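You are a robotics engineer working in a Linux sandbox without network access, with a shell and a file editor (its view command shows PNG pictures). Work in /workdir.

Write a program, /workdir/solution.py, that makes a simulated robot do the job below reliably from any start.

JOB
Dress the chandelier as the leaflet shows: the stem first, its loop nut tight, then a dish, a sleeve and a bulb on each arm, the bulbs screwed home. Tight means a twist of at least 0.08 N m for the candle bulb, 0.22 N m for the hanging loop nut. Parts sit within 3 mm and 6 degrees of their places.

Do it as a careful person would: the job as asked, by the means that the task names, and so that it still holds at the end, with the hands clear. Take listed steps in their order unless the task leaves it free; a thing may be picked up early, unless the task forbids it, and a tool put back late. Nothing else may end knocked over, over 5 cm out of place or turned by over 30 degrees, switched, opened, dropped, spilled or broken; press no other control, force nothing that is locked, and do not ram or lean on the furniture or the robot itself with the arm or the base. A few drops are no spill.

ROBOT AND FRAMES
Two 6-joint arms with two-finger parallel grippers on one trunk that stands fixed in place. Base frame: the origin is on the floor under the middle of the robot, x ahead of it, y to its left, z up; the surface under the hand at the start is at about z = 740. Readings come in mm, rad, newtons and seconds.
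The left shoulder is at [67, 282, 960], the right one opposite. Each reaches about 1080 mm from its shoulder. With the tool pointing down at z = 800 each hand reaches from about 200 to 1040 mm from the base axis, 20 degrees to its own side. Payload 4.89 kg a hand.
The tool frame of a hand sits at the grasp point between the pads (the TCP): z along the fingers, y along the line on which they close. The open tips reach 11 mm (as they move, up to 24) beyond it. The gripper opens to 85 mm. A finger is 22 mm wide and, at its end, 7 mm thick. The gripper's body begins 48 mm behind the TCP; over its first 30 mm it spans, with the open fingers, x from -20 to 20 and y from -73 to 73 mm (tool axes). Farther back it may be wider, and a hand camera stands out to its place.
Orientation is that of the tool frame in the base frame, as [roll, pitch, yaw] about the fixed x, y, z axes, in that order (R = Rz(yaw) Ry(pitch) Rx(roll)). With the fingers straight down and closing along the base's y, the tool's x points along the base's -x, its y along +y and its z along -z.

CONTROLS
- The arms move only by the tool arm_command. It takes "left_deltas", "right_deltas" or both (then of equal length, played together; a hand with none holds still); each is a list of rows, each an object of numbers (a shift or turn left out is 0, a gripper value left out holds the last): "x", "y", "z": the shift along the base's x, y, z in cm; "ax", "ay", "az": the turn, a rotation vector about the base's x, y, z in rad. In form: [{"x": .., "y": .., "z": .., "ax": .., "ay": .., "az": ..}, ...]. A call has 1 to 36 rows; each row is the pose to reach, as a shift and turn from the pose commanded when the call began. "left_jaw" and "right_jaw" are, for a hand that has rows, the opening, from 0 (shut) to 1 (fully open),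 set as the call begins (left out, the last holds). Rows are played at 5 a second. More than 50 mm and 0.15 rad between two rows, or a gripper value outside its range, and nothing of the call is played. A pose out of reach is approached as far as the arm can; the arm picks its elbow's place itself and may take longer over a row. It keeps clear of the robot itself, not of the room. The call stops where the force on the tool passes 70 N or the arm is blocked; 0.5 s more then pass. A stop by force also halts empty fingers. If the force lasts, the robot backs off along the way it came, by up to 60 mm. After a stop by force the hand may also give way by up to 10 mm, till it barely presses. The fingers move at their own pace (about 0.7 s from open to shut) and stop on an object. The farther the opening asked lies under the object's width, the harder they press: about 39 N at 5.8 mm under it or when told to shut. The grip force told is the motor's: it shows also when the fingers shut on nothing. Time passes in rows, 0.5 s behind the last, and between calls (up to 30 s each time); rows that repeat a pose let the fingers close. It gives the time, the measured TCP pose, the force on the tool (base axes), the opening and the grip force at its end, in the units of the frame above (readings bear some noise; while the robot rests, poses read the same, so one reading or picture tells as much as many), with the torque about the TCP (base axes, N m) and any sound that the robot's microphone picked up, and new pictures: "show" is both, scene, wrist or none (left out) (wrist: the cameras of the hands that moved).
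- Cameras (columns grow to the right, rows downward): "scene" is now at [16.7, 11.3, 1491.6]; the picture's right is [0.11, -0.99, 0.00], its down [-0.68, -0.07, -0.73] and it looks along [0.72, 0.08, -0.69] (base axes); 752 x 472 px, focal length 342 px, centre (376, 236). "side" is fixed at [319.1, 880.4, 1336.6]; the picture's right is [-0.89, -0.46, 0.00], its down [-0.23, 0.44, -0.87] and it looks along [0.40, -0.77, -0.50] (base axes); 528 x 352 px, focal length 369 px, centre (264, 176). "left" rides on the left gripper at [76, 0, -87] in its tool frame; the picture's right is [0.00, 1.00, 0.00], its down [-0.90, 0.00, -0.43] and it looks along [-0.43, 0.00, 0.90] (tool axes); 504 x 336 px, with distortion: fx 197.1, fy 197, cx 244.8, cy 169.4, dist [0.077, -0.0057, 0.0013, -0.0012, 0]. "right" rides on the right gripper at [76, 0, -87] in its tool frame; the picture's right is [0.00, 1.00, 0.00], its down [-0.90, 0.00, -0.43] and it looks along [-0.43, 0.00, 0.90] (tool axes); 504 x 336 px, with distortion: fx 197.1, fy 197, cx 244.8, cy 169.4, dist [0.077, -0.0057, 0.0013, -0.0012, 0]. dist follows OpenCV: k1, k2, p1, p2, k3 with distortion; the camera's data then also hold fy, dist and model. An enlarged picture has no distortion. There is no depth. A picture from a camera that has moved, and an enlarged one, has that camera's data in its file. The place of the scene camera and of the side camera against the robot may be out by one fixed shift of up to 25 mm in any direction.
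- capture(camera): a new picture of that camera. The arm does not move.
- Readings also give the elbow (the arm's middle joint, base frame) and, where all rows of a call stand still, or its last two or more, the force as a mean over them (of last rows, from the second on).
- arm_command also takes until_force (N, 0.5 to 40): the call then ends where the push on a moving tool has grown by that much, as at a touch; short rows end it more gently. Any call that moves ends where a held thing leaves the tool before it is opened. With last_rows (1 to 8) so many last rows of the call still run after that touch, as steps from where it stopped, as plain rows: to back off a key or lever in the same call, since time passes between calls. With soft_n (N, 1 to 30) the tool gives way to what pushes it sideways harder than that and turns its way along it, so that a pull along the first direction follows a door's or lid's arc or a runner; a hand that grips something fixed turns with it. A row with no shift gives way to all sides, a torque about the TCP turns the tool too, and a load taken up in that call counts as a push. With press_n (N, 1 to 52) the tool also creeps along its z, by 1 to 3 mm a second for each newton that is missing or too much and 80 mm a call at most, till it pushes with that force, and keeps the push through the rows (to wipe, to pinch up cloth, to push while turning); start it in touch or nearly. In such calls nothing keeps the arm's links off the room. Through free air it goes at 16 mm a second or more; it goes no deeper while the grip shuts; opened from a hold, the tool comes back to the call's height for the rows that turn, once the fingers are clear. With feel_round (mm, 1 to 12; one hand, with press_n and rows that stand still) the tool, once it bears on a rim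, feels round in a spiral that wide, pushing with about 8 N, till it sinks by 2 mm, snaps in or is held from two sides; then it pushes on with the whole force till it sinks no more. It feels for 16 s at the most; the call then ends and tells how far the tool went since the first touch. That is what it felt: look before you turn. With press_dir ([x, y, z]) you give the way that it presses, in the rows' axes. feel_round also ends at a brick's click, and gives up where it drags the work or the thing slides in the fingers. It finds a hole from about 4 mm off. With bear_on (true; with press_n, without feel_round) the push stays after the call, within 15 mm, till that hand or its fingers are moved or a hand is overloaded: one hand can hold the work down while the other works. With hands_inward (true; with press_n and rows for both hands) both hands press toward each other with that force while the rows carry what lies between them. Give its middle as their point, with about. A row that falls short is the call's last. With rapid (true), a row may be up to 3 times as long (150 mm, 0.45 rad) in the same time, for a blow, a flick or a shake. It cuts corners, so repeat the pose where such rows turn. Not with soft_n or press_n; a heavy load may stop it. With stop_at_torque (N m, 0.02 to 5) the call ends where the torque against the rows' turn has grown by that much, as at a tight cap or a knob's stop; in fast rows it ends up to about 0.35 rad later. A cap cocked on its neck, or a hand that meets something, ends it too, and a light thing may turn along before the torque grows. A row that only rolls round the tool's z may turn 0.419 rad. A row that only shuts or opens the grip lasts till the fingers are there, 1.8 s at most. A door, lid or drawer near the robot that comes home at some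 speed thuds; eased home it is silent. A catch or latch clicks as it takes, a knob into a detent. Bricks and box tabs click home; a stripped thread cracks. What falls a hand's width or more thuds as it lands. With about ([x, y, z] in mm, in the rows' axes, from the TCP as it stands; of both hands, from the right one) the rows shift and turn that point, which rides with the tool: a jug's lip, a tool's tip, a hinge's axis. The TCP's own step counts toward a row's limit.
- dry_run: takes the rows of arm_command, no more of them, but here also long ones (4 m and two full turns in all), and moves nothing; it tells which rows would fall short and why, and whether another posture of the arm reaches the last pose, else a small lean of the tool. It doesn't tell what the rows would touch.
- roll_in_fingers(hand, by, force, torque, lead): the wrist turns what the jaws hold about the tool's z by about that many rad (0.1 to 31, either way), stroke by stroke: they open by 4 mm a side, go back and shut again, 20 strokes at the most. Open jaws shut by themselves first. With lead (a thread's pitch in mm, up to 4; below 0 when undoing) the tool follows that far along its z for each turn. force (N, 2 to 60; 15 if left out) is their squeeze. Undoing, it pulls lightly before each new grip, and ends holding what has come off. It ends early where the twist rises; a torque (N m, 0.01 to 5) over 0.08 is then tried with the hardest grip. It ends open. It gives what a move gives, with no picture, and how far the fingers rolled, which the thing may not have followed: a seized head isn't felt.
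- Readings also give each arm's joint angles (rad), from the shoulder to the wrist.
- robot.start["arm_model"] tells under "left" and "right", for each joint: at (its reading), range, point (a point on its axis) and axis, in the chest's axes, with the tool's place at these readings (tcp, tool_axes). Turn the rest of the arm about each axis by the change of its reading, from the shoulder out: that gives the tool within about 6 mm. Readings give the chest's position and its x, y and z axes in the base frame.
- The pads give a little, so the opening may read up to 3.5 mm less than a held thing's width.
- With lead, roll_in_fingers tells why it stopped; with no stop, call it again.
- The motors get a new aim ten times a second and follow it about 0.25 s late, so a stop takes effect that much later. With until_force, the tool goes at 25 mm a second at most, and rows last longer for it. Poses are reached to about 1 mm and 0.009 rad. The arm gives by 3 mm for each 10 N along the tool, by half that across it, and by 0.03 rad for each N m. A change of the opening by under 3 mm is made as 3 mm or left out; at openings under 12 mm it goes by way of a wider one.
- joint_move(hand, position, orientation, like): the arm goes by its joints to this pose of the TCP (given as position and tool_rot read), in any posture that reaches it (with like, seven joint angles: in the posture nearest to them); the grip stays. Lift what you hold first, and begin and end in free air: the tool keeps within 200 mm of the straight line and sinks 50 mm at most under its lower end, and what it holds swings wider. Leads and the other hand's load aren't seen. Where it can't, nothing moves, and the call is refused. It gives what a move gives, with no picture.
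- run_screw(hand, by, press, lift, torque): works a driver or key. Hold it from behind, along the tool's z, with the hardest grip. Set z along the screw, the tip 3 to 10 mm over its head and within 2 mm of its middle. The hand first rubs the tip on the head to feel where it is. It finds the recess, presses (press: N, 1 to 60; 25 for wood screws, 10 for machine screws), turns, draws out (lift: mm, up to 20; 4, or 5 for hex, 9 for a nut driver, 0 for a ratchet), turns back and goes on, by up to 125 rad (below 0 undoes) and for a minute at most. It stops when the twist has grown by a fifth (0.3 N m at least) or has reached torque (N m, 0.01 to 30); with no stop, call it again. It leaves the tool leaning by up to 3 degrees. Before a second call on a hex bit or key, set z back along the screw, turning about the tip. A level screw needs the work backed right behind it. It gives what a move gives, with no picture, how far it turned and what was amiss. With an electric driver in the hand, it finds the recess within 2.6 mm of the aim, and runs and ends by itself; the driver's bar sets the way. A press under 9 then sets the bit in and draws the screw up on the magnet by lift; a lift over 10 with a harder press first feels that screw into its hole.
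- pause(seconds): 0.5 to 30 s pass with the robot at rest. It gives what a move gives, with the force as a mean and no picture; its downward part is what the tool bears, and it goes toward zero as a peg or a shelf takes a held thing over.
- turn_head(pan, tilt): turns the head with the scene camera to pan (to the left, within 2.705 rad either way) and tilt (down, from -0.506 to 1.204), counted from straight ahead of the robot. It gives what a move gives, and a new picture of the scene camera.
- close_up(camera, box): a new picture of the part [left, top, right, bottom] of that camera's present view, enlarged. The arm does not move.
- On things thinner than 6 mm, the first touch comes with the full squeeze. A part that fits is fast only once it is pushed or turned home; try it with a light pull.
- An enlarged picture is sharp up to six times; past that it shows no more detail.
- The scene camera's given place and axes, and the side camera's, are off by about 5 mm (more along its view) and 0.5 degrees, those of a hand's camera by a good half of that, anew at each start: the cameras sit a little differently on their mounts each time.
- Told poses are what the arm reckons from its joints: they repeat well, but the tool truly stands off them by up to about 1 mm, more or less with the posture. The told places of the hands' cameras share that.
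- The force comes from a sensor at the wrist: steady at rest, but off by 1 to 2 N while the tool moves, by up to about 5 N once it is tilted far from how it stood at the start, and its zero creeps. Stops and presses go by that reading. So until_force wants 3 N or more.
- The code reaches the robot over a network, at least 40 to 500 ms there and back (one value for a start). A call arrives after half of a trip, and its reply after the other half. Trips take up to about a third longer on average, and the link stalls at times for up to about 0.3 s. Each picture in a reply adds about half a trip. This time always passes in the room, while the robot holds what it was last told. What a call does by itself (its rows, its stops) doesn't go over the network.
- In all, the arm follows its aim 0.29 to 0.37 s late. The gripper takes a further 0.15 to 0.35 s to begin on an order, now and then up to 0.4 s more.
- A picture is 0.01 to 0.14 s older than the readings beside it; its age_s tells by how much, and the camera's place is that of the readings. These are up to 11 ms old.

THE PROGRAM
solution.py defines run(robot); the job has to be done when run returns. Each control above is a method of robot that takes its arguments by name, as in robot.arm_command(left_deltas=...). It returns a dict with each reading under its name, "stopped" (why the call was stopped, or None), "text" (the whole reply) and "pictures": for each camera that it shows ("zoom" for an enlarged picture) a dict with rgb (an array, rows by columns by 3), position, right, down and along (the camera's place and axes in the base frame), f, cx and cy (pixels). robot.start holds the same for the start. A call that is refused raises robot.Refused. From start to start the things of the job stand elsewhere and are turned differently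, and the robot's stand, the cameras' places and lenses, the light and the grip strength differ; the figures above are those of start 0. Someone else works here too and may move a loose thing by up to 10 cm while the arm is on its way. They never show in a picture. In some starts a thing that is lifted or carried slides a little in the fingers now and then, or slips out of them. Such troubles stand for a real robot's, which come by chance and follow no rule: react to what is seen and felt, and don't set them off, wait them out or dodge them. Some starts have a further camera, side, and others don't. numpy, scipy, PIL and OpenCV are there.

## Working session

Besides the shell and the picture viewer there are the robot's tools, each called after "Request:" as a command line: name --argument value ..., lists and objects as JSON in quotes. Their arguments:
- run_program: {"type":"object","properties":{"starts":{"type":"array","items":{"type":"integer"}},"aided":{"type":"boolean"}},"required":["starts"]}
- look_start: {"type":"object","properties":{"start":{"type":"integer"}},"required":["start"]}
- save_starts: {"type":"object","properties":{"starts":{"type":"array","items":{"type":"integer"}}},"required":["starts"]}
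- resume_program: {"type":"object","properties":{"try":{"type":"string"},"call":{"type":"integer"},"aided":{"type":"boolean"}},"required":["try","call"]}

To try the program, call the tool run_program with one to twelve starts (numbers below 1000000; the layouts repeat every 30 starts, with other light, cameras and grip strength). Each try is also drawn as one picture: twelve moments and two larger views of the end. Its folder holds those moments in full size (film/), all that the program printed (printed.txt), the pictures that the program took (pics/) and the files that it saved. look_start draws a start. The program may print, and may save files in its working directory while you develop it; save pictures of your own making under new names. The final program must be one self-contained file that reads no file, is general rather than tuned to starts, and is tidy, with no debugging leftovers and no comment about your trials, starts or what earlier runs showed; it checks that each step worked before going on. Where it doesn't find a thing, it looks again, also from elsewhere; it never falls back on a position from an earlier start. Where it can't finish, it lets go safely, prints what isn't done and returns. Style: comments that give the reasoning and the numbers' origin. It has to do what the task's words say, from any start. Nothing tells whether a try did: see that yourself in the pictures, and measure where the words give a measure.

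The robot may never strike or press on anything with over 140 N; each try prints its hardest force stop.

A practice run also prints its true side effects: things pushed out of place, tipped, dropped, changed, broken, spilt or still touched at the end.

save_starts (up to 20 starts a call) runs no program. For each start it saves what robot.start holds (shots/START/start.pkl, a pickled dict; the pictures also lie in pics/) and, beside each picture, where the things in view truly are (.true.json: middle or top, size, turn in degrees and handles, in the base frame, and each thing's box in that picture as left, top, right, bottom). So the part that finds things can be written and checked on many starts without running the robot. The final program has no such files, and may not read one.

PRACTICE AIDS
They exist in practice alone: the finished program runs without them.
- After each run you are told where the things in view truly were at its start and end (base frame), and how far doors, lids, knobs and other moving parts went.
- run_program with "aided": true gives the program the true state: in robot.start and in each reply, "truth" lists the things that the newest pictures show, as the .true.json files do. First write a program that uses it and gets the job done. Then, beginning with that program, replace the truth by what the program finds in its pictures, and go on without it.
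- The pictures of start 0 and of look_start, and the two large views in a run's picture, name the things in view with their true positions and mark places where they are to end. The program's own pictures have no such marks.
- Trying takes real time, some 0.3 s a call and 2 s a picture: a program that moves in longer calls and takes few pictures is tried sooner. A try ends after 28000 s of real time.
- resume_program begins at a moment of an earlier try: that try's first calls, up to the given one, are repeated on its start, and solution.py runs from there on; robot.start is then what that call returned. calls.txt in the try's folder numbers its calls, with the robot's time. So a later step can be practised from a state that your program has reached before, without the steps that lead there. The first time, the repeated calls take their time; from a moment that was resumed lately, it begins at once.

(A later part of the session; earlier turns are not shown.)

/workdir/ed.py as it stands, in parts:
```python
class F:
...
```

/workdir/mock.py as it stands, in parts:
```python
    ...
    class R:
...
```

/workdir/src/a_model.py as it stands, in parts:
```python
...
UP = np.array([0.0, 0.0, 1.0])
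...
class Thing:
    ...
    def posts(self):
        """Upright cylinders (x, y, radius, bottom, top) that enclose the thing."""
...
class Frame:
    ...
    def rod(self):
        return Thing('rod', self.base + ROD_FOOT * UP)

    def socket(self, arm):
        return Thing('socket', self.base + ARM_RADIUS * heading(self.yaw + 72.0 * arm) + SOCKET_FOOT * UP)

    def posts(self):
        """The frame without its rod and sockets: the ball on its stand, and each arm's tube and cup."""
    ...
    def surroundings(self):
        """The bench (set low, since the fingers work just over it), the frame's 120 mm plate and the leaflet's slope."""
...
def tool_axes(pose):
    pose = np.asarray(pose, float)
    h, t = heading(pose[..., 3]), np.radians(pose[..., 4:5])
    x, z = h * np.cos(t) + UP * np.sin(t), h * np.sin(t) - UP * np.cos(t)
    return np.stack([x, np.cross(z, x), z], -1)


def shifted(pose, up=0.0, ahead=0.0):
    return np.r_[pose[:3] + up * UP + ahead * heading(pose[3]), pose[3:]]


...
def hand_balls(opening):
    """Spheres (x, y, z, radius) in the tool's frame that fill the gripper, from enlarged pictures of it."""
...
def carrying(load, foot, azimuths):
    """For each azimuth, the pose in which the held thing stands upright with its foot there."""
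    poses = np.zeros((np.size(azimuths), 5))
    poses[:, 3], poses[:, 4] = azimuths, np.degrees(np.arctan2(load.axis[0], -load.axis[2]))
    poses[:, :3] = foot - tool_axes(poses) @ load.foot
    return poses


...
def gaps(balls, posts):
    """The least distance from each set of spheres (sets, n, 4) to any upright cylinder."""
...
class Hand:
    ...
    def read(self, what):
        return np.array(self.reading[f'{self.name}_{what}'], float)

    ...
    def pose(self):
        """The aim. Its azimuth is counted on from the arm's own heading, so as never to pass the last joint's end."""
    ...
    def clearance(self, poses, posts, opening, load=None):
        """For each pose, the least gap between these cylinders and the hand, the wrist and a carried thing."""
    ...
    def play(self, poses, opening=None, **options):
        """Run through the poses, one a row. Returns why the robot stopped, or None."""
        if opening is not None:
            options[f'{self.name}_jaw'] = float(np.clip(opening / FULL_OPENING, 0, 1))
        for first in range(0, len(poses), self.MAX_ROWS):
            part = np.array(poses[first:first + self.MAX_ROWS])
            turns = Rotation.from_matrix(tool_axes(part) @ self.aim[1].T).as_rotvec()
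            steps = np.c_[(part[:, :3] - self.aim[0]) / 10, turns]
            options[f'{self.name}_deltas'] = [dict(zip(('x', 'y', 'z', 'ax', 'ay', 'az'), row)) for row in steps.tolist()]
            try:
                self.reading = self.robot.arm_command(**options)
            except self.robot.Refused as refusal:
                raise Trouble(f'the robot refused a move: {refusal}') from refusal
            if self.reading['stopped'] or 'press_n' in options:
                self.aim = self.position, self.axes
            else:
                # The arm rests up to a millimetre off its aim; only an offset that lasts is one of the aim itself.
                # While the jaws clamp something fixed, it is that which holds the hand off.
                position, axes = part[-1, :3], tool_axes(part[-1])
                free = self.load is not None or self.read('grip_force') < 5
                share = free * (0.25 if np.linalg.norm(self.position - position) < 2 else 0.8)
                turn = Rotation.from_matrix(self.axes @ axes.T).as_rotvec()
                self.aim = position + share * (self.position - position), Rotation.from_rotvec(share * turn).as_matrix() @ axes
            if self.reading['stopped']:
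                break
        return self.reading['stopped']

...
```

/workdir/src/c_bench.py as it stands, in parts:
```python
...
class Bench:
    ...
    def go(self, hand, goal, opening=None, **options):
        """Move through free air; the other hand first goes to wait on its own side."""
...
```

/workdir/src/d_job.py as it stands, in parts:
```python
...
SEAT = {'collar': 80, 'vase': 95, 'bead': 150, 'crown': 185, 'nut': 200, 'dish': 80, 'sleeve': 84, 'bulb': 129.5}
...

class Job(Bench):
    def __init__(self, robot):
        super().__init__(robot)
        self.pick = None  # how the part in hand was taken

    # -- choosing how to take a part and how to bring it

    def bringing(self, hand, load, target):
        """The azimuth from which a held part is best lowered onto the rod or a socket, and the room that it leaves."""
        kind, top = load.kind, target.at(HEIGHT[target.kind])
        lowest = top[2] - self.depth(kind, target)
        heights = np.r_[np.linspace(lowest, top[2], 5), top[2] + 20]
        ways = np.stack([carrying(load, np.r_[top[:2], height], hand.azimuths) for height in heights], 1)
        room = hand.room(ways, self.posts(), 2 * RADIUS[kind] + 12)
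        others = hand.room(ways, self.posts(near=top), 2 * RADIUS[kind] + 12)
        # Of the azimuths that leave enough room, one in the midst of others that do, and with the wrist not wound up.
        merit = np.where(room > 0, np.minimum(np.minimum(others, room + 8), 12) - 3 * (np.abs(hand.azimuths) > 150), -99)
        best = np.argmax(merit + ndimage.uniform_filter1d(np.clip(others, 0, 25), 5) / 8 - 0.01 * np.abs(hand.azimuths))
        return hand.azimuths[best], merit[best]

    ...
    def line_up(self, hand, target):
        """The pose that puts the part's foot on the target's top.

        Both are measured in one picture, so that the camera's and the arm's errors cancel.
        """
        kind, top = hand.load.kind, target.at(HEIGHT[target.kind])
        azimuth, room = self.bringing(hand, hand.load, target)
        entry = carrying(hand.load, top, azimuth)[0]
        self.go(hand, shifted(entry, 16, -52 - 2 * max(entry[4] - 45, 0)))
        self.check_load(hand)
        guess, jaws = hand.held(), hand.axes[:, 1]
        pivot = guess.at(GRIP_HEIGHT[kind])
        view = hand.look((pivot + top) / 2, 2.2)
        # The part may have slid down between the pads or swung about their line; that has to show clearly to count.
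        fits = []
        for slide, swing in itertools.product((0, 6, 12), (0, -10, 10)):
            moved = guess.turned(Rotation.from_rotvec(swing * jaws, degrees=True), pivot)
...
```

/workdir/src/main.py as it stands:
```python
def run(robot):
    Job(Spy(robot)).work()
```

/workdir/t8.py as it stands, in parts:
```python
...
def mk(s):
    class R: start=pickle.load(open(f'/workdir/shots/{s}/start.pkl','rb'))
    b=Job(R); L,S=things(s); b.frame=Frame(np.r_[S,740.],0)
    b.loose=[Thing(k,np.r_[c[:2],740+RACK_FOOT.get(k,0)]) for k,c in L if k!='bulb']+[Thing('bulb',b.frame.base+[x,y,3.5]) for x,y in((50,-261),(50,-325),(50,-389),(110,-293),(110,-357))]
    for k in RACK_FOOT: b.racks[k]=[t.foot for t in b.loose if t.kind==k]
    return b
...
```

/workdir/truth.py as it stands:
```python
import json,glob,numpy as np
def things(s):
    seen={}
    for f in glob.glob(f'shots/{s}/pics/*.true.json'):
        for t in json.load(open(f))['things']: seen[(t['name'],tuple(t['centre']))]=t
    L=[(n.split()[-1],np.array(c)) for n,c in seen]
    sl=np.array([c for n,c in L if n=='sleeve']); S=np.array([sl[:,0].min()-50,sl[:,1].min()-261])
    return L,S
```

```bash
cd /workdir; for s in 132 133 1 25; do echo "== $s"; grep -E "TROUBLE|not there|anew|SHORT|met|seek|inspect|feel|move out|set down|SOUND" runs/016_start$s/printed.txt | cut -c1-260; grep -E "beside" runs/016_start$s/printed.txt | cut -c1-130 | awk '{print}' | head -0; done; ls runs/016_start1; cat runs/016_start1/printed.txt | grep -E "^[0-9]+ " | head -70 | cut -c1-200
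```

```text
== 132
492 feel 64.66 [ 0.8 -0.1] [ 0.4 -1.   2. ] stopped in row 2 (left hand): it sank and bears again, or is held from two sides; the commanded pose is now the measured one t: 492.4
== 133
366 feel 64.84 [-0.3 -0.5] [ 1.6 -0.3  1.6] stopped in row 2 (left hand): it sank and bears again, or is held from two sides; the commanded pose is now the measured one t: 366.8
417 SHORT [834.4 -51.3 924.7 -40.   30.1] [835.  -51.9 933.1]
418 SHORT [834.4 -51.3 924.7 -40.   30.1] [[731.  214.4 984.7 -20.   30. ], [717.4  56.2 984.7 -30.   30. ], [834.4 -51.3 984.7 -40.   30.1], [834.4 -51.3 924.7 -40.   30.1]] [835.3 -52.3 931.5] [0.4 0.9 0.  1.1 2.4 1.4 2.8]
418 TROUBLE the left hand did not get to its place: None [[[835.1 -52.1 930.1 -40.7  29.2], 56.00, None]]
423 SHORT [731.1 214.4 838.9 -20.   30. ] [729.7 215.9 826.2]
429 set down dish[737.  211.8 739.4] s0.00 [ 0.3 -0.5 -0.1]
435 inspect 32 [dish[840.3 195.3 740.2] s0.66, sleeve[890.  290.9 747.9] s0.65, dish[736.8 212.4 740. ] s0.62, sleeve[889.8 354.5 748.1] s0.62, sleeve[889.9 418.2 748. ] s0.56]
452 SHORT [834.1 -51.1 925.1 -40.   30.1] [834.7 -52.1 933. ]
453 SHORT [834.1 -51.1 925.1 -40.   30.1] [[731.6 214.8 985.1 -20.   30. ], [717.6  56.7 985.1 -30.   30.1], [834.1 -51.1 985.1 -40.   30.1], [834.1 -51.1 925.1 -40.   30.1]] [835.1 -52.2 932.9] [0.4 0.9 0.  1.1 2.4 1.4 2.8]
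453 TROUBLE the left hand did not get to its place: None [[[834.9 -52.  931.3 -40.5  29.3], 56.00, None]]
458 SHORT [731.7 214.7 839.2 -20.   30. ] [730.2 216.  826.2]
464 set down dish[738.1 213.1 739.9] s0.00 [0.5 0.6 0.5]
469 inspect 34 [dish[840.1 195.2 740.1] s0.67, sleeve[889.6 354.4 748. ] s0.63, dish[737.8 213.8 740. ] s0.63, sleeve[949.6 322.4 747.9] s0.61, sleeve[889.7 290.7 747.9] s0.60, sleeve[889.8 418.1 748. ] s0.55]
487 SHORT [834.3 -51.3 924.6 -40.   29.9] [835.1 -52.  931.6]
488 SHORT [834.3 -51.3 924.6 -40.   29.9] [[732.7 215.7 984.6 -20.   30. ], [718.1  57.3 984.6 -30.   29.9], [834.3 -51.3 984.6 -40.   29.9], [834.3 -51.3 924.6 -40.   29.9]] [835.4 -52.5 931.4] [0.4 0.9 0.  1.1 2.4 1.4 2.8]
488 TROUBLE the left hand did not get to its place: None [[[835.2 -52.3 930.  -40.8  29.2], 56.00, None]]
493 SHORT [732.7 215.7 839.2 -20.   30. ] [730.8 217.3 827.8]
499 set down dish[739.1 213.4 740.2] s0.00 [ 0.7 -0.1  0.3]
504 inspect 36 [dish[840.3 195.3 740.1] s0.67, sleeve[889.8 290.7 747.9] s0.66, sleeve[889.9 354.5 748. ] s0.63, dish[739.2 214.1 740. ] s0.62, sleeve[949.7 322.4 747.9] s0.61, sleeve[889.9 418.1 748. ] s0.56, sleeve[949.6 386.1 747.9] s0.46]
522 SHORT [834.7 -51.6 924.4 -40.   29.9] [835.8 -52.5 931.4]
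523 SHORT [834.7 -51.6 924.4 -40.   29.9] [[733.8 216.3 984.4 -20.   30. ], [718.8  57.7 984.4 -30.   29.9], [834.7 -51.6 984.4 -40.   29.9], [834.7 -51.6 924.4 -40.   29.9]] [835.6 -52.6 931.2] [0.4 0.9 0.  1.1 2.4 1.4 2.8]
523 TROUBLE the left hand did not get to its place: None [[[835.4 -52.4 929.8 -40.7  29.2], 56.00, None]]
528 SHORT [733.8 216.3 839.2 -20.   30. ] [732.2 217.3 827.6]
534 set down dish[739.3 214.8 740.1] s0.00 [0.2 0.6 0. ]
539 inspect 38 [dish[840.5 195.2 740. ] s0.68, sleeve[889.9 290.6 747.9] s0.64, sleeve[889.7 354.2 748.1] s0.63, dish[739.2 215.4 740. ] s0.62, sleeve[890. 418. 748.] s0.54, sleeve[949.4 385.9 748. ] s0.47]
570 feel 65.62 [0.3 0.6] [2.  0.9 2.2] stopped in row 2 (left hand): it sank and bears again, or is held from two sides; the commanded pose is now the measured one t: 570.8
== 1
93 not there 12 [vase[ 674.4 -256.1  740. ] s0.87]
413 feel 64.84 [ 0.4 -0.3] [ 0.8 -0.1  2.1] stopped in row 2 (left hand): it sank and bears again, or is held from two sides; the commanded pose is now the measured one t: 413.8
== 25
calls.txt
ck_00.pkl
ck_01.pkl
ck_02.pkl
ck_03.pkl
ck_04.pkl
ck_05.pkl
ck_06.pkl
ck_07.pkl
ck_08.pkl
ck_09.pkl
ck_10.pkl
ck_11.pkl
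ck_12.pkl
ck_13.pkl
ck_14.pkl
ck_15.pkl
ck_16.pkl
ck_17.pkl
ck_18.pkl
ck_19.pkl
film
film.png
pics
printed.txt
solution.py
views.pkl
38 calib [839.4  29.5 740. ] -0.01 [[ 0.5  1.4  1.5  0.1 -0.2 -0. ], [ 5.4  1.7 -1.6 -0.  -0.   0.1]] 29 rms 0.23
38 parts [crown[ 809.3 -127.8  739.6] s0.90, bead[ 820.9 -241.8  739.9] s0.84, collar[ 701.2 -156.5  740.1] s0.83, bulb[ 888.  -231.9  744. ] s0.80, bulb[ 947.3 -327.7  744. ] s0.77, bulb[ 887.5 -359.
38 == CK 00 20
38 plan collar[ 701.2 -156.5  740.1] s0.83 right [25. 35.] [0. 0.] 11.70
71 shut 9 collar[ 701.2 -156.5  739.8] s0.64 [-0.4  0.1 -0.1] w 43.60 23.5
77 beside 10 az 70.00 12.00 held [0.1 0.6 0.5] [ 0.1 -0.3] 0.78 0.78 target [0.3 0.5] 0.70 w 43.60
85 down 124.88 of 125.00 [0.4 0.1] [-1.2  0.1 -2.4] w 43.60 
89 after 11 [-0.2 -0.1 -0.4] 0.45 -0.00
89 == CK 01 31
89 plan vase[ 728.4 -266.5  739.7] s0.72 right [20. 35.] [0. 0.] 11.70
93 not there 12 [vase[ 674.4 -256.1  740. ] s0.87]
93 plan vase[ 674.4 -256.1  740. ] s0.87 right [20. 35.] [0. 0.] 11.70
106 shut 13 vase[ 674.6 -256.3  740.2] s0.67 [-0.3  0.4  0.4] w 53.50 23.9
111 beside 14 az 65.00 12.00 held [0.4 1.  0.9] [-0.6 -0.6] 0.68 0.68 target [0.5 0.3] 0.74 w 53.50
120 down 117.21 of 118.00 [0.5 0.3] [-1.2  0.1 -1. ] w 53.50 row's line, as far along as the tool got
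123 after 15 [ 0.6 -0.   2.4] 0.62 0.00
123 == CK 02 44
123 plan bead[ 820.9 -241.3  740.2] s0.87 right [20. 35.] [0. 0.] 11.70
136 shut 16 bead[ 820.7 -241.3  740.1] s0.72 [ 0.  -0.7  0.3] w 39.90 24.0
141 beside 17 az 50.00 12.00 held [0.6 0.6 1. ] [ 0.6 -0.1] 0.74 0.74 target [0.7 0.3] 0.74 w 39.90
148 down 61.71 of 63.00 [-0.1  0.3] [-0.3  0.   0.4] w 39.90 row's line, as far along as the tool got
151 after 18 [0.5 0.3 3.5] 0.80 0.00
151 == CK 03 55
151 plan crown[ 809.9 -127.9  740.1] s0.68 right [30. 35.] [0. 0.] 11.70
163 shut 19 crown[ 809.  -127.4  739.9] s0.57 [ 0.1 -0.6 -0.3] w 55.40 23.8
168 beside 20 az 50.00 12.00 held [-0.3 -0.3 -1.8] [-0.3  0.3] 0.62 0.62 target [0.6 0.2] 0.64 w 55.40
173 down 29.21 of 28.00 [-0.   0.5] [-0.7  0.6 -1.2] w 55.40 row's line, as far along as the tool got
176 after 21 [0.6 0.1 1. ] 0.72 0.00
176 == CK 04 66
176 plan nut[ 795.4 -361.7  739.9] s0.78 loop-65 right [80. 35.] [0. 0.] 11.70
188 shut 22 nut[ 794.6 -361.2  739.9] s0.77 loop-65 [ 0.3 -0.1 -0.2] w 27.70 24.2
194 beside 23 az 50.00 12.00 held [-0.4 -0.2 -6. ] [ 0.8 -0. ] 0.71 0.51 target [0.7 0.3] 0.69 w 27.70
200 down 6.69 of 7.20 [-0.2 -0.2] [-1.7 -0.4 -1.7] w 27.70 row's line, as far along as the tool got
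203 after 24 [ 0.5  0.1 -0.4] 0.65 0.40
203 arc left 0 -35.00 -355.00
211 after 25 [0.7 0.1 0.4] 0.73 0.40
221 stroke -94.69 -355.00 1132 w 6.30 [ 6.2 -0.7  0.1] 4.00 
230 stroke -174.95 -355.00 952 w 6.30 [ 6.1 -0.9  0.6] 6.00 
239 stroke -175.06 -355.00 772 w 6.30 [ 4.8 -0.7  0.5] 5.00 
247 stroke -175.02 -355.00 592 w 6.30 [ 4.8 -0.7 -0.4] 3.00 
256 stroke -174.95 -355.00 412 w 6.30 [ 6.  -1.1  2.4] 4.00 
264 stroke -174.99 -355.00 232 w 6.30 [ 5.3 -0.5  0.1] 4.00 
275 stroke -174.97 -355.00 52 w 6.30 [ 5.7 -0.8 -0.4] 2.00 
303 stroke -175.04 -271.88 -45 w 6.30 [-0.4  0.6  0. ] -13.00 stopped in row 31 (left hand): the torque grew by the amount asked; th
323 tighten [14, 15, 16, 17, 17, 18, 24, 23, 27, 29, 31, 36, 42] released 43.00
329 screwed True -64.58
329 == CK 05 118
329 plan dish[705.3 263.8 740.1] s0.68 left [-20.  35.] [0. 0.] 11.70
340 shut 26 dish[705.3 263.8 739.7] s0.87 [-0.1 -0.1  0.4] w 56.10 24.2
346 beside 27 az -65.00 12.00 held [-0.3 -0.1 -6.6] [0.3 0.1] 0.76 0.49 target [ 0.1 -0.1] 0.75 w 56.10
350 down 0.66 of 64.30 [ 0.2 -0.7] [1.8 0.2 0.3] w 56.10 row's line, as far along as the tool got
353 down 65.06 of 64.30 [0.4 0.8] [1.8 0.  1.2] w 56.10 row's line, as far along as the tool got
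356 after 28 [ 0.9  0.7 -1.1] 0.75 0.00
356 == CK 06 130
356 plan dish[707.2 382.9 740.2] s0.66 left [-5. 35.] [0. 0.] 11.70
367 shut 29 dish[707.7 383.1 739.7] s0.87 [-0.2 -0.3  0.1] w 55.10 23.6
373 beside 30 az -35.00 12.00 held [-0.   0.1 -1.2] [-0.2  0.2] 0.75 0.75 target [-0.1  0.4] 0.72 w 55.10
380 down 65.21 of 64.30 [ 0.2 -0.3] [1.6 0.1 2. ] w 55.10 row's line, as far along as the tool got
383 after 31 [ 0.2  0.1 -0.8] 0.80 0.00
383 == CK 07 141
383 plan dish[786.6 276.6 739.9] s0.84 left [-15.  30.] [0. 0.] 10.60
393 shut 32 dish[786.3 276.6 739.6] s0.85 [-0.5  0.3 -0.4] w 54.80 24.3
400 beside 33 az -40.00 11.67 held [ 0.2  0.  -0.5] [-0.4 -0.8] 0.72 0.72 target [0.3 0.3] 0.77 w 54.50
404 down -0.36 of 64.30 [1.  1.8] [1.2 0.5 1.9] w 54.50 row's line, as far along as the tool got
405 down -0.36 of 64.30 [1.  1.6] [ 1.2 -0.1  2.3] w 54.50 row's line, as far along as the tool got
413 feel 64.84 [ 0.4 -0.3] [ 0.8 -0.1  2.1] stopped in row 2 (left hand): it sank and bears again, or is held from two sides; the commanded pose is now the measured one t: 413.8
415 down 64.84 of 64.30 [ 0.3 -0.3] [0.8 0.5 1.9] w 54.50 row's line, as far along as the tool got
418 after 34 [ 0.5 -0.4 -0.9] 0.76 -0.00
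418 == CK 08 155
418 plan dish[794.4 406.6 740. ] s0.77 left [-5. 35.] [0. 0.] 11.70
```

View /workdir/runs/016_start133/film.png

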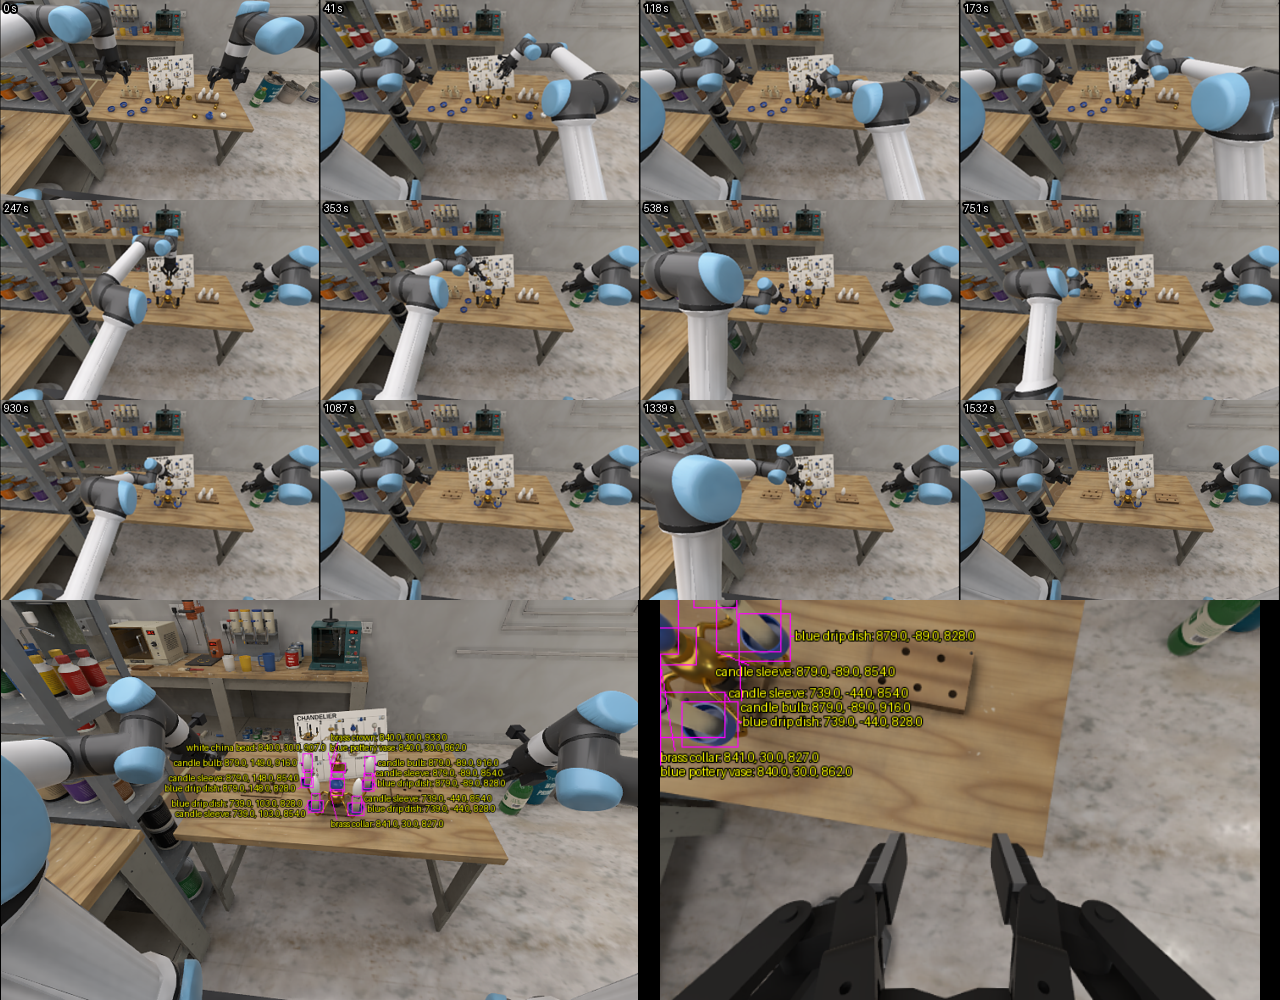

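```bash
cd /workdir && grep -E "^[0-9]+ " runs/016_start133/printed.txt | awk '$1>=395 && $1<=580' | cut -c1-220 | grep -v inspect; awk '/ 41[0-9]\./ || /t=41/' runs/016_start133/calls.txt | head -8 | cut -c1-400; ls runs/016_start133/film; head -3 runs/016_start133/calls.txt | cut -c1-300
```

```text
397 down 65.12 of 64.30 [0.7 0.3] [1.5 1.1 2.3] w 56.00 row's line, as far along as the tool got
400 after 30 [-0.3 -0.1 -1.2] 0.73 0.00
400 == CK 07 141
400 plan dish[736.6 212.6 739.6] s0.82 left [-20.  30.] [0. 0.] 10.71
410 shut 31 dish[736.7 212.4 739.8] s0.85 [-0.2 -0.2  0.1] w 56.00 21.6
417 SHORT [834.4 -51.3 924.7 -40.   30.1] [835.  -51.9 933.1]
418 SHORT [834.4 -51.3 924.7 -40.   30.1] [[731.  214.4 984.7 -20.   30. ], [717.4  56.2 984.7 -30.   30. ], [834.4 -51.3 984.7 -40.   30.1], [834.4 -51.3 924.7 -40.   30.1]] [835.3 -52.3 931.5] [0.4 0.9 0.  1.1 2.4 1.4 
418 TROUBLE the left hand did not get to its place: None [[[835.1 -52.1 930.1 -40.7  29.2], 56.00, None]]
423 SHORT [731.1 214.4 838.9 -20.   30. ] [729.7 215.9 826.2]
429 set down dish[737.  211.8 739.4] s0.00 [ 0.3 -0.5 -0.1]
435 plan dish[736.8 212.4 740. ] s0.62 left [-20.  30.] [0. 0.] 10.71
445 shut 33 dish[737.3 212.7 739.7] s0.84 [-0.4  0.1  0.6] w 56.00 21.4
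452 SHORT [834.1 -51.1 925.1 -40.   30.1] [834.7 -52.1 933. ]
453 SHORT [834.1 -51.1 925.1 -40.   30.1] [[731.6 214.8 985.1 -20.   30. ], [717.6  56.7 985.1 -30.   30.1], [834.1 -51.1 985.1 -40.   30.1], [834.1 -51.1 925.1 -40.   30.1]] [835.1 -52.2 932.9] [0.4 0.9 0.  1.1 2.4 1.4 
453 TROUBLE the left hand did not get to its place: None [[[834.9 -52.  931.3 -40.5  29.3], 56.00, None]]
458 SHORT [731.7 214.7 839.2 -20.   30. ] [730.2 216.  826.2]
464 set down dish[738.1 213.1 739.9] s0.00 [0.5 0.6 0.5]
469 plan dish[737.8 213.8 740. ] s0.63 left [-20.  30.] [0. 0.] 10.71
479 shut 35 dish[738.2 213.7 739.7] s0.84 [-0.2 -0.   0.1] w 56.00 21.8
487 SHORT [834.3 -51.3 924.6 -40.   29.9] [835.1 -52.  931.6]
488 SHORT [834.3 -51.3 924.6 -40.   29.9] [[732.7 215.7 984.6 -20.   30. ], [718.1  57.3 984.6 -30.   29.9], [834.3 -51.3 984.6 -40.   29.9], [834.3 -51.3 924.6 -40.   29.9]] [835.4 -52.5 931.4] [0.4 0.9 0.  1.1 2.4 1.4 
488 TROUBLE the left hand did not get to its place: None [[[835.2 -52.3 930.  -40.8  29.2], 56.00, None]]
493 SHORT [732.7 215.7 839.2 -20.   30. ] [730.8 217.3 827.8]
499 set down dish[739.1 213.4 740.2] s0.00 [ 0.7 -0.1  0.3]
504 plan dish[739.2 214.1 740. ] s0.62 left [-20.  30.] [0. 0.] 10.71
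515 shut 37 dish[739.3 214.3 739.7] s0.84 [ 0.5  0.3 -0.1] w 56.00 21.3
522 SHORT [834.7 -51.6 924.4 -40.   29.9] [835.8 -52.5 931.4]
523 SHORT [834.7 -51.6 924.4 -40.   29.9] [[733.8 216.3 984.4 -20.   30. ], [718.8  57.7 984.4 -30.   29.9], [834.7 -51.6 984.4 -40.   29.9], [834.7 -51.6 924.4 -40.   29.9]] [835.6 -52.6 931.2] [0.4 0.9 0.  1.1 2.4 1.4 
523 TROUBLE the left hand did not get to its place: None [[[835.4 -52.4 929.8 -40.7  29.2], 56.00, None]]
528 SHORT [733.8 216.3 839.2 -20.   30. ] [732.2 217.3 827.6]
534 set down dish[739.3 214.8 740.1] s0.00 [0.2 0.6 0. ]
539 plan dish[739.2 215.4 740. ] s0.62 left [-20.  30.] [0. 0.] 10.71
550 shut 39 dish[739.3 215.6 739.8] s0.84 [ 0.3 -0.1 -0.6] w 56.00 21.8
556 beside 40 az -40.00 11.67 held [ 0.8  0.6 -0.6] [-0.4 -1. ] 0.78 0.78 target [-0.4  0.1] 0.81 w 56.00
561 down 0.32 of 64.30 [1.2 2. ] [1.3 0.6 0.8] w 56.00 row's line, as far along as the tool got
562 down 0.62 of 64.30 [1.2 2. ] [0.7 1.  1.5] w 56.00 row's line, as far along as the tool got
570 feel 65.62 [0.3 0.6] [2.  0.9 2.2] stopped in row 2 (left hand): it sank and bears again, or is held from two sides; the commanded pose is now the measured one t: 570.8
572 down 65.62 of 64.30 [0.3 0.7] [1.8 0.3 1.8] w 56.00 row's line, as far along as the tool got
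575 after 41 [-0.   0.8 -0.7] 0.72 -0.00
575 == CK 08 207
575 plan dish[776.5 386.2 739.8] s0.78 left [-10.  35.] [0. 0.] 11.70
145 410.6 s arm_command
146 412.8 s arm_command
147 417.5 s arm_command
148 418.8 s arm_command
00_0s.png
01_41s.png
02_118s.png
03_173s.png
04_247s.png
05_353s.png
06_538s.png
07_751s.png
08_930s.png
09_1087s.png
10_1339s.png
11_1532s.png
1 6.8 s arm_command
2 13.6 s arm_command
3 13.8 s close_up
```

```bash
cd /workdir && cat lab.py t8.py | head -80; cat mock.py
```

```text
import pickle,sys
exec(''.join(open('/workdir/src/'+f).read() for f in ('a_model.py','b_vision.py','c_bench.py','d_job.py')))
from mont import mont
np.set_printoptions(precision=2, suppress=True, linewidth=200)
def mkview(d,i=0,mount=np.zeros(6)):
    p=dict(d['pics'][i]); p['rgb']=cv2.imdecode(p['rgb'],1)
    if 'dist' in p:
        K=np.array([[p['f'],0,p['cx']-.5],[0,p['fy'],p['cy']-.5],[0,0,1]]); K2=K.copy(); K2[1,1]=p['f']
        p['rgb']=cv2.undistort(p['rgb'],K,np.array(p['dist']),None,K2)
    v=View(p,d['pose'][:3],d['axes'],d['opening'],d.get('mount',mount)); v.rgb=p['rgb']; return v
def draw(v,things,s=2,crop=None,label=True):
    im=cv2.resize(v.rgb[:,:,::-1],None,fx=s,fy=s,interpolation=cv2.INTER_CUBIC)
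    for t in things:
        P,N,F=outline(t,v.eye)
        for (u,w),f in zip((v.project(P)+.5)*s-.5,F):
            if abs(u)<1e4 and abs(w)<1e4: cv2.circle(im,(int(u*16),int(w*16)),20,(0,255,0) if f else (0,0,255),-1,cv2.LINE_AA,4)
        if label:
            u,w=np.clip(v.project(t.foot)*s,-1e4,1e4); cv2.putText(im,'%s %.2f'%(t.kind,t.score),(int(u)+10,int(w)+10),0,.5,(0,255,255),1)
    return im
import glob
def views(run):
    f=open(glob.glob('/workdir/runs/%s/views.pkl'%run)[0],'rb'); out=[]
    while True:
        try: out.append(pickle.load(f))
        except EOFError: return out
def log(*a): print(*a)
from lab import *
from truth import things
import time
def mk(s):
    class R: start=pickle.load(open(f'/workdir/shots/{s}/start.pkl','rb'))
    b=Job(R); L,S=things(s); b.frame=Frame(np.r_[S,740.],0)
    b.loose=[Thing(k,np.r_[c[:2],740+RACK_FOOT.get(k,0)]) for k,c in L if k!='bulb']+[Thing('bulb',b.frame.base+[x,y,3.5]) for x,y in((50,-261),(50,-325),(50,-389),(110,-293),(110,-357))]
    for k in RACK_FOOT: b.racks[k]=[t.foot for t in b.loose if t.kind==k]
    return b
if __name__=='__main__':
  for s in map(int,sys.argv[1:]):
    b=mk(s); out=[]; t0=time.time()
    for kind,arm in [(k,None) for k in STEM]+[(k,a) for k in('dish','sleeve','bulb') for a in (0,1,4,2,3)]:
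        target=b.frame.rod() if arm is None else b.frame.socket(arm); opts=[]
        for t in sorted([t for t in b.loose if t.kind==kind],key=lambda t:t.foot[0]):
            opts.append((*b.plan(t,target),t))
            if opts[-1][1]>7: break
        p,m,t=max(opts,key=lambda o:o[1])
        if p is None: out.append(kind+' NONE'); continue
        az,room=b.bringing(p.hand,load_of(t,p.grip[:3],tool_axes(p.grip)),target)
        if m<7 or len(sys.argv)<3: out.append('%s%s %s %d/%d%s r%.0f>%d r%.0f'%(kind[:3],'' if arm is None else arm,p.hand.name[0],p.grip[3],p.grip[4],'' if np.allclose(p.hover[:2],p.grip[:2]) else '*',p.room,az,room))
        b.loose.remove(t); b.fitted.append(Thing(kind,np.r_[target.foot[:2],740+SEAT[kind]]))
        if kind=='crown': b.fitted.append(Thing('nut',np.r_[target.foot[:2],940]))
    print(s,'%.0fs'%(time.time()-t0),'; '.join(out))
"""Kinematic smoke test of solution.py: python3 mock.py [-v] starts..."""
import sys,pickle,time,os,traceback,numpy as np
from scipy.spatial.transform import Rotation as Rot
from truth import things
os.makedirs('/tmp/mock',exist_ok=True)
verbose='-v' in sys.argv
def one(s):
    G={'__name__':'sol'}; import types; m=types.ModuleType('sol'); sys.modules['sol']=m; G=m.__dict__
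    exec(compile(open('/workdir/solution.py').read(),'solution.py','exec'),G)
    Thing=G['Thing']; L,S=things(s); base=np.r_[S,740.]
    world=[Thing(k,np.r_[c[:2],740+G['RACK_FOOT'].get(k,0)]) for k,c in L if k!='bulb']+[Thing('bulb',base+[x,y,3.5]) for x,y in((50,-261),(50,-325),(50,-389),(110,-293),(110,-357))]
    rng=np.random.default_rng(s)
    for _ in range(999):
        p=base+[rng.uniform(-200,-20),rng.uniform(-450,-150),0]
        if all(np.linalg.norm((p-t.foot)[:2])>85 for t in world): break
    world.append(Thing('nut',p,loop=rng.uniform(0,180)))
    class R:
        class Refused(Exception): pass
        def __init__(r):
            r.start=pickle.load(open(f'/workdir/shots/{s}/start.pkl','rb')); r.s={k:v for k,v in r.start.items() if k!='pictures'}; r.held={}; r.calls=0; r.pics=0; r.turn={}
        def arm_command(r,**k):
            r.calls+=1; r.s=dict(r.s); r.s['stopped']=None; r.s['text']=''; r.s['t']+=.7
            for h in('left','right'):
                rows=k.get(h+'_deltas')
                if not rows: continue
                assert 1<=len(rows)<=36
                p=np.array(r.s[h+'_position'],float); A=Rot.from_euler('xyz',r.s[h+'_tool_rot']); r.s['t']+=.2*len(rows)
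                if h+'_jaw' in k:
                    w=85*k[h+'_jaw']; near=[t for t in world if np.linalg.norm((t.foot-p)[:2])<20 and -5<p[2]-t.foot[2]<62]
                    near.sort(key=lambda t:abs(p[2]-t.foot[2]-G['GRIP_HEIGHT'][t.kind]-8))
                    if near and w<2*G['RADIUS'][near[0].kind]-1: w=6.6 if near[0].kind=='nut' and p[2]-near[0].foot[2]>45 else 2*G['RADIUS'][near[0].kind]; r.held[h]=near[0]
                    else: r.held.pop(h,None); r.s[h+'_ft_torque']=[0,0,0]
                    r.s[h+'_gripper_width']=w
                lp,la=np.zeros(3),Rot.identity(); t=r.held.get(h)
                for row in rows:
                    d=10*np.array([row.get(c,0) for c in 'xyz']); a=Rot.from_rotvec([row.get(c,0) for c in('ax','ay','az')])
                    rv=(a*la.inv()).as_rotvec(); n=np.linalg.norm(rv); roll=n>0 and abs(rv@(a*A).as_matrix()[:,2])/n>.9999
                    assert np.linalg.norm(d-lp)<=50*(3 if k.get('rapid') else 1) and n<=(.45 if k.get('rapid') else .419 if roll else .15),(d-lp,n)
                    if t:
                        foot=p+d+(a*la.inv()).apply(t.foot-p-lp); seat=740+G['SEAT'][t.kind]
                        on=min(np.linalg.norm((foot-base)[:2]),abs(np.linalg.norm((foot-base)[:2])-125))<3
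                        floor=seat+({'nut':5.5,'bulb':8}.get(t.kind,0) if r.turn.get(id(t),0)<100 else 0)
                        if on and 'until_force' in k and foot[2]<floor-2.6 and foot[2]>floor-30: r.s['stopped']='touch'; break
                        if on and t.kind in('nut','bulb') and seat-6<foot[2]<seat+12:
                            r.turn[id(t)]=r.turn.get(id(t),0)-np.degrees(rv[2])
                            if r.turn[id(t)]>(1400 if t.kind=='nut' else 1070):
                                r.s[h+'_ft_torque']=[0,0,.5]
                                if 'stop_at_torque' in k: r.s['stopped']='torque'
                        t.foot=foot; t.axis=(a*la.inv()).apply(t.axis); t.loop+=np.degrees(rv[2])
                    lp,la=d,a
                    if r.s['stopped']: break
                r.s[h+'_position']=list(p+lp); r.s[h+'_tool_rot']=list((la*A).as_euler('xyz'))
            return r.s
        def pause(r,seconds): r.s=dict(r.s); r.s['t']+=seconds; return r.s
    robot=R()
    class V:
        number=0
        def __init__(v,hand): v.eye=hand.position+hand.axes@G['CAMERA']; robot.pics+=1; v.held=robot.held.get(hand.name)
        def correct(v,m): pass
        def hide(v,b): pass
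        def turn_loop(v,n,*a): return n
        def match(v,t,*a): return np.array([[.8 if t.kind in('socket','ball') or any(o.kind==t.kind and np.linalg.norm(o.foot-t.foot)<12 for o in world) else 0],[1.]])
        def fit(v,t,*a,**k): return G['replace'](t,score=.8,foot=t.foot.copy())
        def search(v,t,reach,step,*a):
            return [G['replace'](o,score=.8,foot=o.foot.copy()) for o in world if o.kind==t.kind and np.abs(o.foot-t.foot)[:2].max()<reach and abs(o.foot[2]-t.foot[2])<5 and t.upright]
    G['Hand'].look=lambda self,p,z: V(self)
    B=G['Bench']
    def ff(self):
        views=[self.survey(h,0) for h in self.hands]+[self.survey(self.hands[0],1)]; self.frame=G['Frame'](base.copy(),0.); return views
    B.find_frame=ff; B.calibrate=lambda self,views: None
    G['checkpoint']=lambda *a: None
    lines=[]; old=G.get('log')
    if not verbose: G['log']=lambda *a: (print(s,*map(G['fmt'],a)) if a[0] in('TROUBLE','SHORT','arc','anew','move out','not there') and (a[0]!='arc' or '-a' in sys.argv) else None)
    t0=time.process_time()
    try: G['run'](robot)
    except Exception: traceback.print_exc()
    print(s,'sim %.0f s, cpu %.0f s, calls %d, pics %d, on frame %d'%(robot.s['t'],time.process_time()-t0,robot.calls,robot.pics,sum(t.foot[2]>810 for t in world)))
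for s in sys.argv[1:]:
    if s[0]!='-': one(int(s))
```

```bash
cd /workdir && cat > t12.py <<'EOF'
from t8 import *
b=mk(13); b.loose=[]
for k in ('collar','vase','bead','crown','nut'): b.fitted.append(Thing(k,b.frame.base+SEAT[k]*UP))
h=b.hands[0]
p=np.array([834.4,-51.3,924.7,-40,30.1])
for dz in (0,4,8,16,30): print(dz,h.clearance(shifted(p,dz)[None],b.posts(),56))
# which ball
balls=hand_balls(56); c=p[:3]+balls[:,:3]@tool_axes(p).T
g=[gaps(np.r_[x,r][None,None],b.posts())[0] for x,r in zip(c,balls[:,3])]
i=np.argsort(g)[:4]; print(balls[i],np.array(g)[i])
EOF
python3 t12.py
```

```text
0 [-10.33]
4 [-9.68]
8 [-9.68]
16 [-8.89]
30 [-1.01]
[[ -7.   -60.   -78.     8.  ]
 [ -7.   -57.   -61.17   8.  ]
 [  7.   -60.   -78.     8.  ]
 [ -7.   -51.   -27.5    8.  ]] [-10.33  -9.68  -3.31  -1.14]
```

```bash
cd /workdir && cat ed.py && python3 - <<'EOF'
from ed import F
f=F('src/d_job.py') if False else None
import re
p='/workdir/src/d_job.py'; s=open(p).read()
s=s.replace("""        ways = np.stack([carrying(load, np.r_[top[:2], height], hand.azimuths) for height in heights], 1)
        room = hand.room""","""        ways = np.stack([carrying(load, np.r_[top[:2], height], hand.azimuths) for height in heights], 1)
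        ways = np.concatenate([ways, [[beside(entry, share) for share in (0.5, 1.0)] for entry in ways[:, 4]]], 1)
        room = hand.room""")
s=s.replace("""        self.go(hand, shifted(entry, 16, -52 - 2 * max(entry[4] - 45, 0)))""","""        self.go(hand, beside(entry))""")
s=s.replace("""class Job(Bench):""","""def beside(entry, share=1.0):
    \"\"\"Back from the pose in which a part enters its place, so far that the camera sees the two apart.\"\"\"
    return shifted(entry, 16, -share * (52 + 2 * max(entry[4] - 45, 0)))


class Job(Bench):""")
open(p,'w').write(s)
p='/workdir/src/a_model.py'; s=open(p).read()
s=s.replace("""                # While the jaws clamp something fixed, it is that which holds the hand off.
""","""                # While the jaws clamp something fixed or the hand bears on something, it is that which holds it off.
""")
s=s.replace("""                free = self.load is not None or self.read('grip_force') < 5
""","""                free = (self.load is not None or self.read('grip_force') < 5) and np.linalg.norm(self.read('wrist_force')) < 12
""")
open(p,'w').write(s)
p='/workdir/mock.py'; s=open(p).read()
s=s.replace("""                    lp,la=d,a
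""","""                    lp,la=d,a
                    if '-c' in sys.argv:
                        M=(a*A).as_matrix(); az=G['azimuth_of'](M); pose=np.r_[p+d,az,np.degrees(np.arctan2(M[:,2]@G['heading'](az),-M[2,2]))]
                        fr=G['Frame'](base,0.); hand=JOB[0].hands[h=='right']; w=r.s[h+'_gripper_width']
                        others=[o for o in world if o is not t and np.linalg.norm((o.foot-p-d)[:2])>16]+[o for o in [fr.rod()]+[fr.socket(i) for i in range(5)] if np.linalg.norm((o.foot-p-d)[:2])>16]
                        posts=np.array(fr.posts()+fr.surroundings()+[q for o in others for q in o.posts()])
                        gap=hand.clearance(pose[None],posts,w)[0]
                        if t:
                            far=np.array([q for o in others if np.linalg.norm((o.foot-t.foot)[:2])>8 for q in o.posts()])
                            gap=min(gap,G['gaps'](t.balls()[None],far)[0]+3)
                        key=len(JOB[0].fitted)
                        if gap<worst.get(key,(5,))[0]: worst[key]=(gap,h,pose.round(),sys._getframe(4).f_code.co_name,sys._getframe(5).f_code.co_name)
""")
s=s.replace("""    robot=R()
""","""    robot=R(); JOB=[]; worst={}
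    init=G['Job'].__init__
    def ini(self,r): init(self,r); JOB.append(self)
    G['Job'].__init__=ini
""")
s=s.replace("""    print(s,'sim %.0f""","""    for k,v in worst.items(): print('   ',s,k,'%.1f'%v[0],*v[1:])
    print(s,'sim %.0f""")
open(p,'w').write(s)
EOF
./build.sh main.py; nproc; (for g in "0 1 2 3 4 5 6 7" "8 9 10 11 12 13 14 15" "16 17 18 19 20 21 22" "23 24 25 26 27 28 29"; do OMP_NUM_THREADS=1 python3 mock.py -c $g > /tmp/m_${g%% *}.txt 2>&1 & done; wait); cat /tmp/m_0.txt /tmp/m_8.txt /tmp/m_16.txt /tmp/m_23.txt | grep -v dressed | cut -c1-150 | head -90
```

```text
class F:
    def __init__(s,p): s.p='/workdir/src/'+p; s.s=open(s.p).read()
    def rep(s,a,b):
        assert s.s.count(a)==1,(a,s.s.count(a)); s.s=s.s.replace(a,b); s.save()
    def cut(s,a,b,new):
        i=s.s.index(a); j=s.s.index(b,i) if b else len(s.s); s.s=s.s[:i]+new+s.s[j:]; s.save()
    def save(s): open(s.p,'w').write(s.s)
2
0 sim 1095 s, cpu 28 s, calls 331, pics 75, on frame 20
1 sim 1121 s, cpu 24 s, calls 345, pics 75, on frame 20
2 sim 1125 s, cpu 23 s, calls 345, pics 75, on frame 20
3 sim 1116 s, cpu 23 s, calls 345, pics 75, on frame 20
4 sim 1130 s, cpu 25 s, calls 344, pics 75, on frame 20
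5 sim 1128 s, cpu 24 s, calls 345, pics 75, on frame 20
6 sim 1131 s, cpu 24 s, calls 344, pics 75, on frame 20
7 sim 1117 s, cpu 22 s, calls 345, pics 75, on frame 20
8 sim 1127 s, cpu 24 s, calls 345, pics 75, on frame 20
9 sim 1126 s, cpu 24 s, calls 344, pics 75, on frame 20
10 sim 1132 s, cpu 23 s, calls 345, pics 75, on frame 20
11 sim 1125 s, cpu 23 s, calls 344, pics 75, on frame 20
12 sim 1126 s, cpu 26 s, calls 345, pics 75, on frame 20
13 sim 1118 s, cpu 24 s, calls 345, pics 75, on frame 20
14 sim 1128 s, cpu 25 s, calls 345, pics 75, on frame 20
15 sim 1120 s, cpu 23 s, calls 345, pics 75, on frame 20
16 sim 1130 s, cpu 24 s, calls 345, pics 75, on frame 20
17 sim 1122 s, cpu 22 s, calls 344, pics 75, on frame 20
18 sim 1130 s, cpu 23 s, calls 345, pics 75, on frame 20
19 sim 1128 s, cpu 22 s, calls 344, pics 75, on frame 20
20 sim 1129 s, cpu 25 s, calls 345, pics 75, on frame 20
21 sim 1127 s, cpu 24 s, calls 344, pics 75, on frame 20
22 sim 1119 s, cpu 24 s, calls 345, pics 75, on frame 20
23 sim 1127 s, cpu 24 s, calls 345, pics 75, on frame 20
24 sim 1123 s, cpu 25 s, calls 345, pics 75, on frame 20
25 sim 1084 s, cpu 26 s, calls 330, pics 75, on frame 20
26 sim 1116 s, cpu 23 s, calls 344, pics 75, on frame 20
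27 sim 1115 s, cpu 26 s, calls 344, pics 75, on frame 20
28 sim 1129 s, cpu 25 s, calls 345, pics 75, on frame 20
29 sim 1129 s, cpu 22 s, calls 345, pics 75, on frame 20
```

```bash
cd /workdir && sed -i 's/worst.get(key,(5,))/worst.get(key,(float(os.environ.get("GAP",5)),))/' mock.py && GAP=14 python3 mock.py -c 13 | cut -c1-150; cp solution.py /tmp/sol_ok.py; sed -i '/beside(entry, share) for share/d' solution.py; python3 mock.py -c 13 | cut -c1-150; cp /tmp/sol_ok.py solution.py
```

```text
The chandelier is dressed.
    13 0 11.0 right [838.  25. 854.  70.  35.] lower put_on
    13 3 8.7 right [ 913. -152.  765.  110.   25.] grasp take
    13 5 13.9 left [962.  35. 845. -65.  35.] release put_on
    13 6 14.0 left [874. 152. 845. -35.  35.] lower put_on
    13 8 14.0 left [734. 107. 845. -40.  35.] lower put_on
    13 9 14.0 left [735. -39. 845. -50.  35.] lower put_on
    13 16 9.0 right [ 890. -295.  796.   15.   40.] grasp take
13 sim 1118 s, cpu 23 s, calls 345, pics 75, on frame 20
The chandelier is dressed.
    13 7 -9.3 left [834. -52. 925. -40.  30.] go line_up
    13 12 1.6 left [839. -55. 952. -40.  35.] go line_up
    13 16 -6.7 right [842. 112. 952.  45.  45.] go line_up
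13 sim 1071 s, cpu 22 s, calls 339, pics 75, on frame 20
```

```bash
cd /workdir && ls runs; grep -n -i -E "left the tool|slip|held thing" runs/*/printed.txt | cut -c1-330 | head -20
```

```text
003_start0
004_start1
005_start1
006_start1
007_start0
007_start11
007_start2
007_start21
007_start25
007_start4
008_start1
009_start17
009_start3
009_start6
009_start8
010_start0
010_start1
010_start21
010_start3
011_start1
012_start1
013_start0
013_start1
013_start25
013_start3
014_start0
014_start1
014_start25
014_start3
015_start101
015_start102
015_start103
015_start120
016_start1
016_start132
016_start133
016_start25
runs/008_start1/printed.txt:23:up 59.9 [ 722.9 -270.2  840.8   29.9   40.2] F [-0.6  0.6 -2.1] w 34.3 g 1.9 stopped in row 6 (right hand): the held thing left []
runs/014_start1/printed.txt:26:174 LOST nut [ 792.9 -367.5  826.6   74.9   35. ] 0.00 stopped in row 6 (right hand): the held thing left the tool; the commanded pose is now the measured one
runs/014_start25/printed.txt:26:205 LOST nut [ 755.4 -397.3  840.6  285.    34.7] 0.00 stopped in row 7 (right hand): the held thing left the tool; the commanded pose is now the measured one
runs/015_start101/printed.txt:60:391 TROUBLE the dish is not in the fingers [[[776.  380.  830.4  -9.8  30.1], 39.60, stopped in row 6 (left hand): the held thing left the tool; the commanded pose is now the measured one]]
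```

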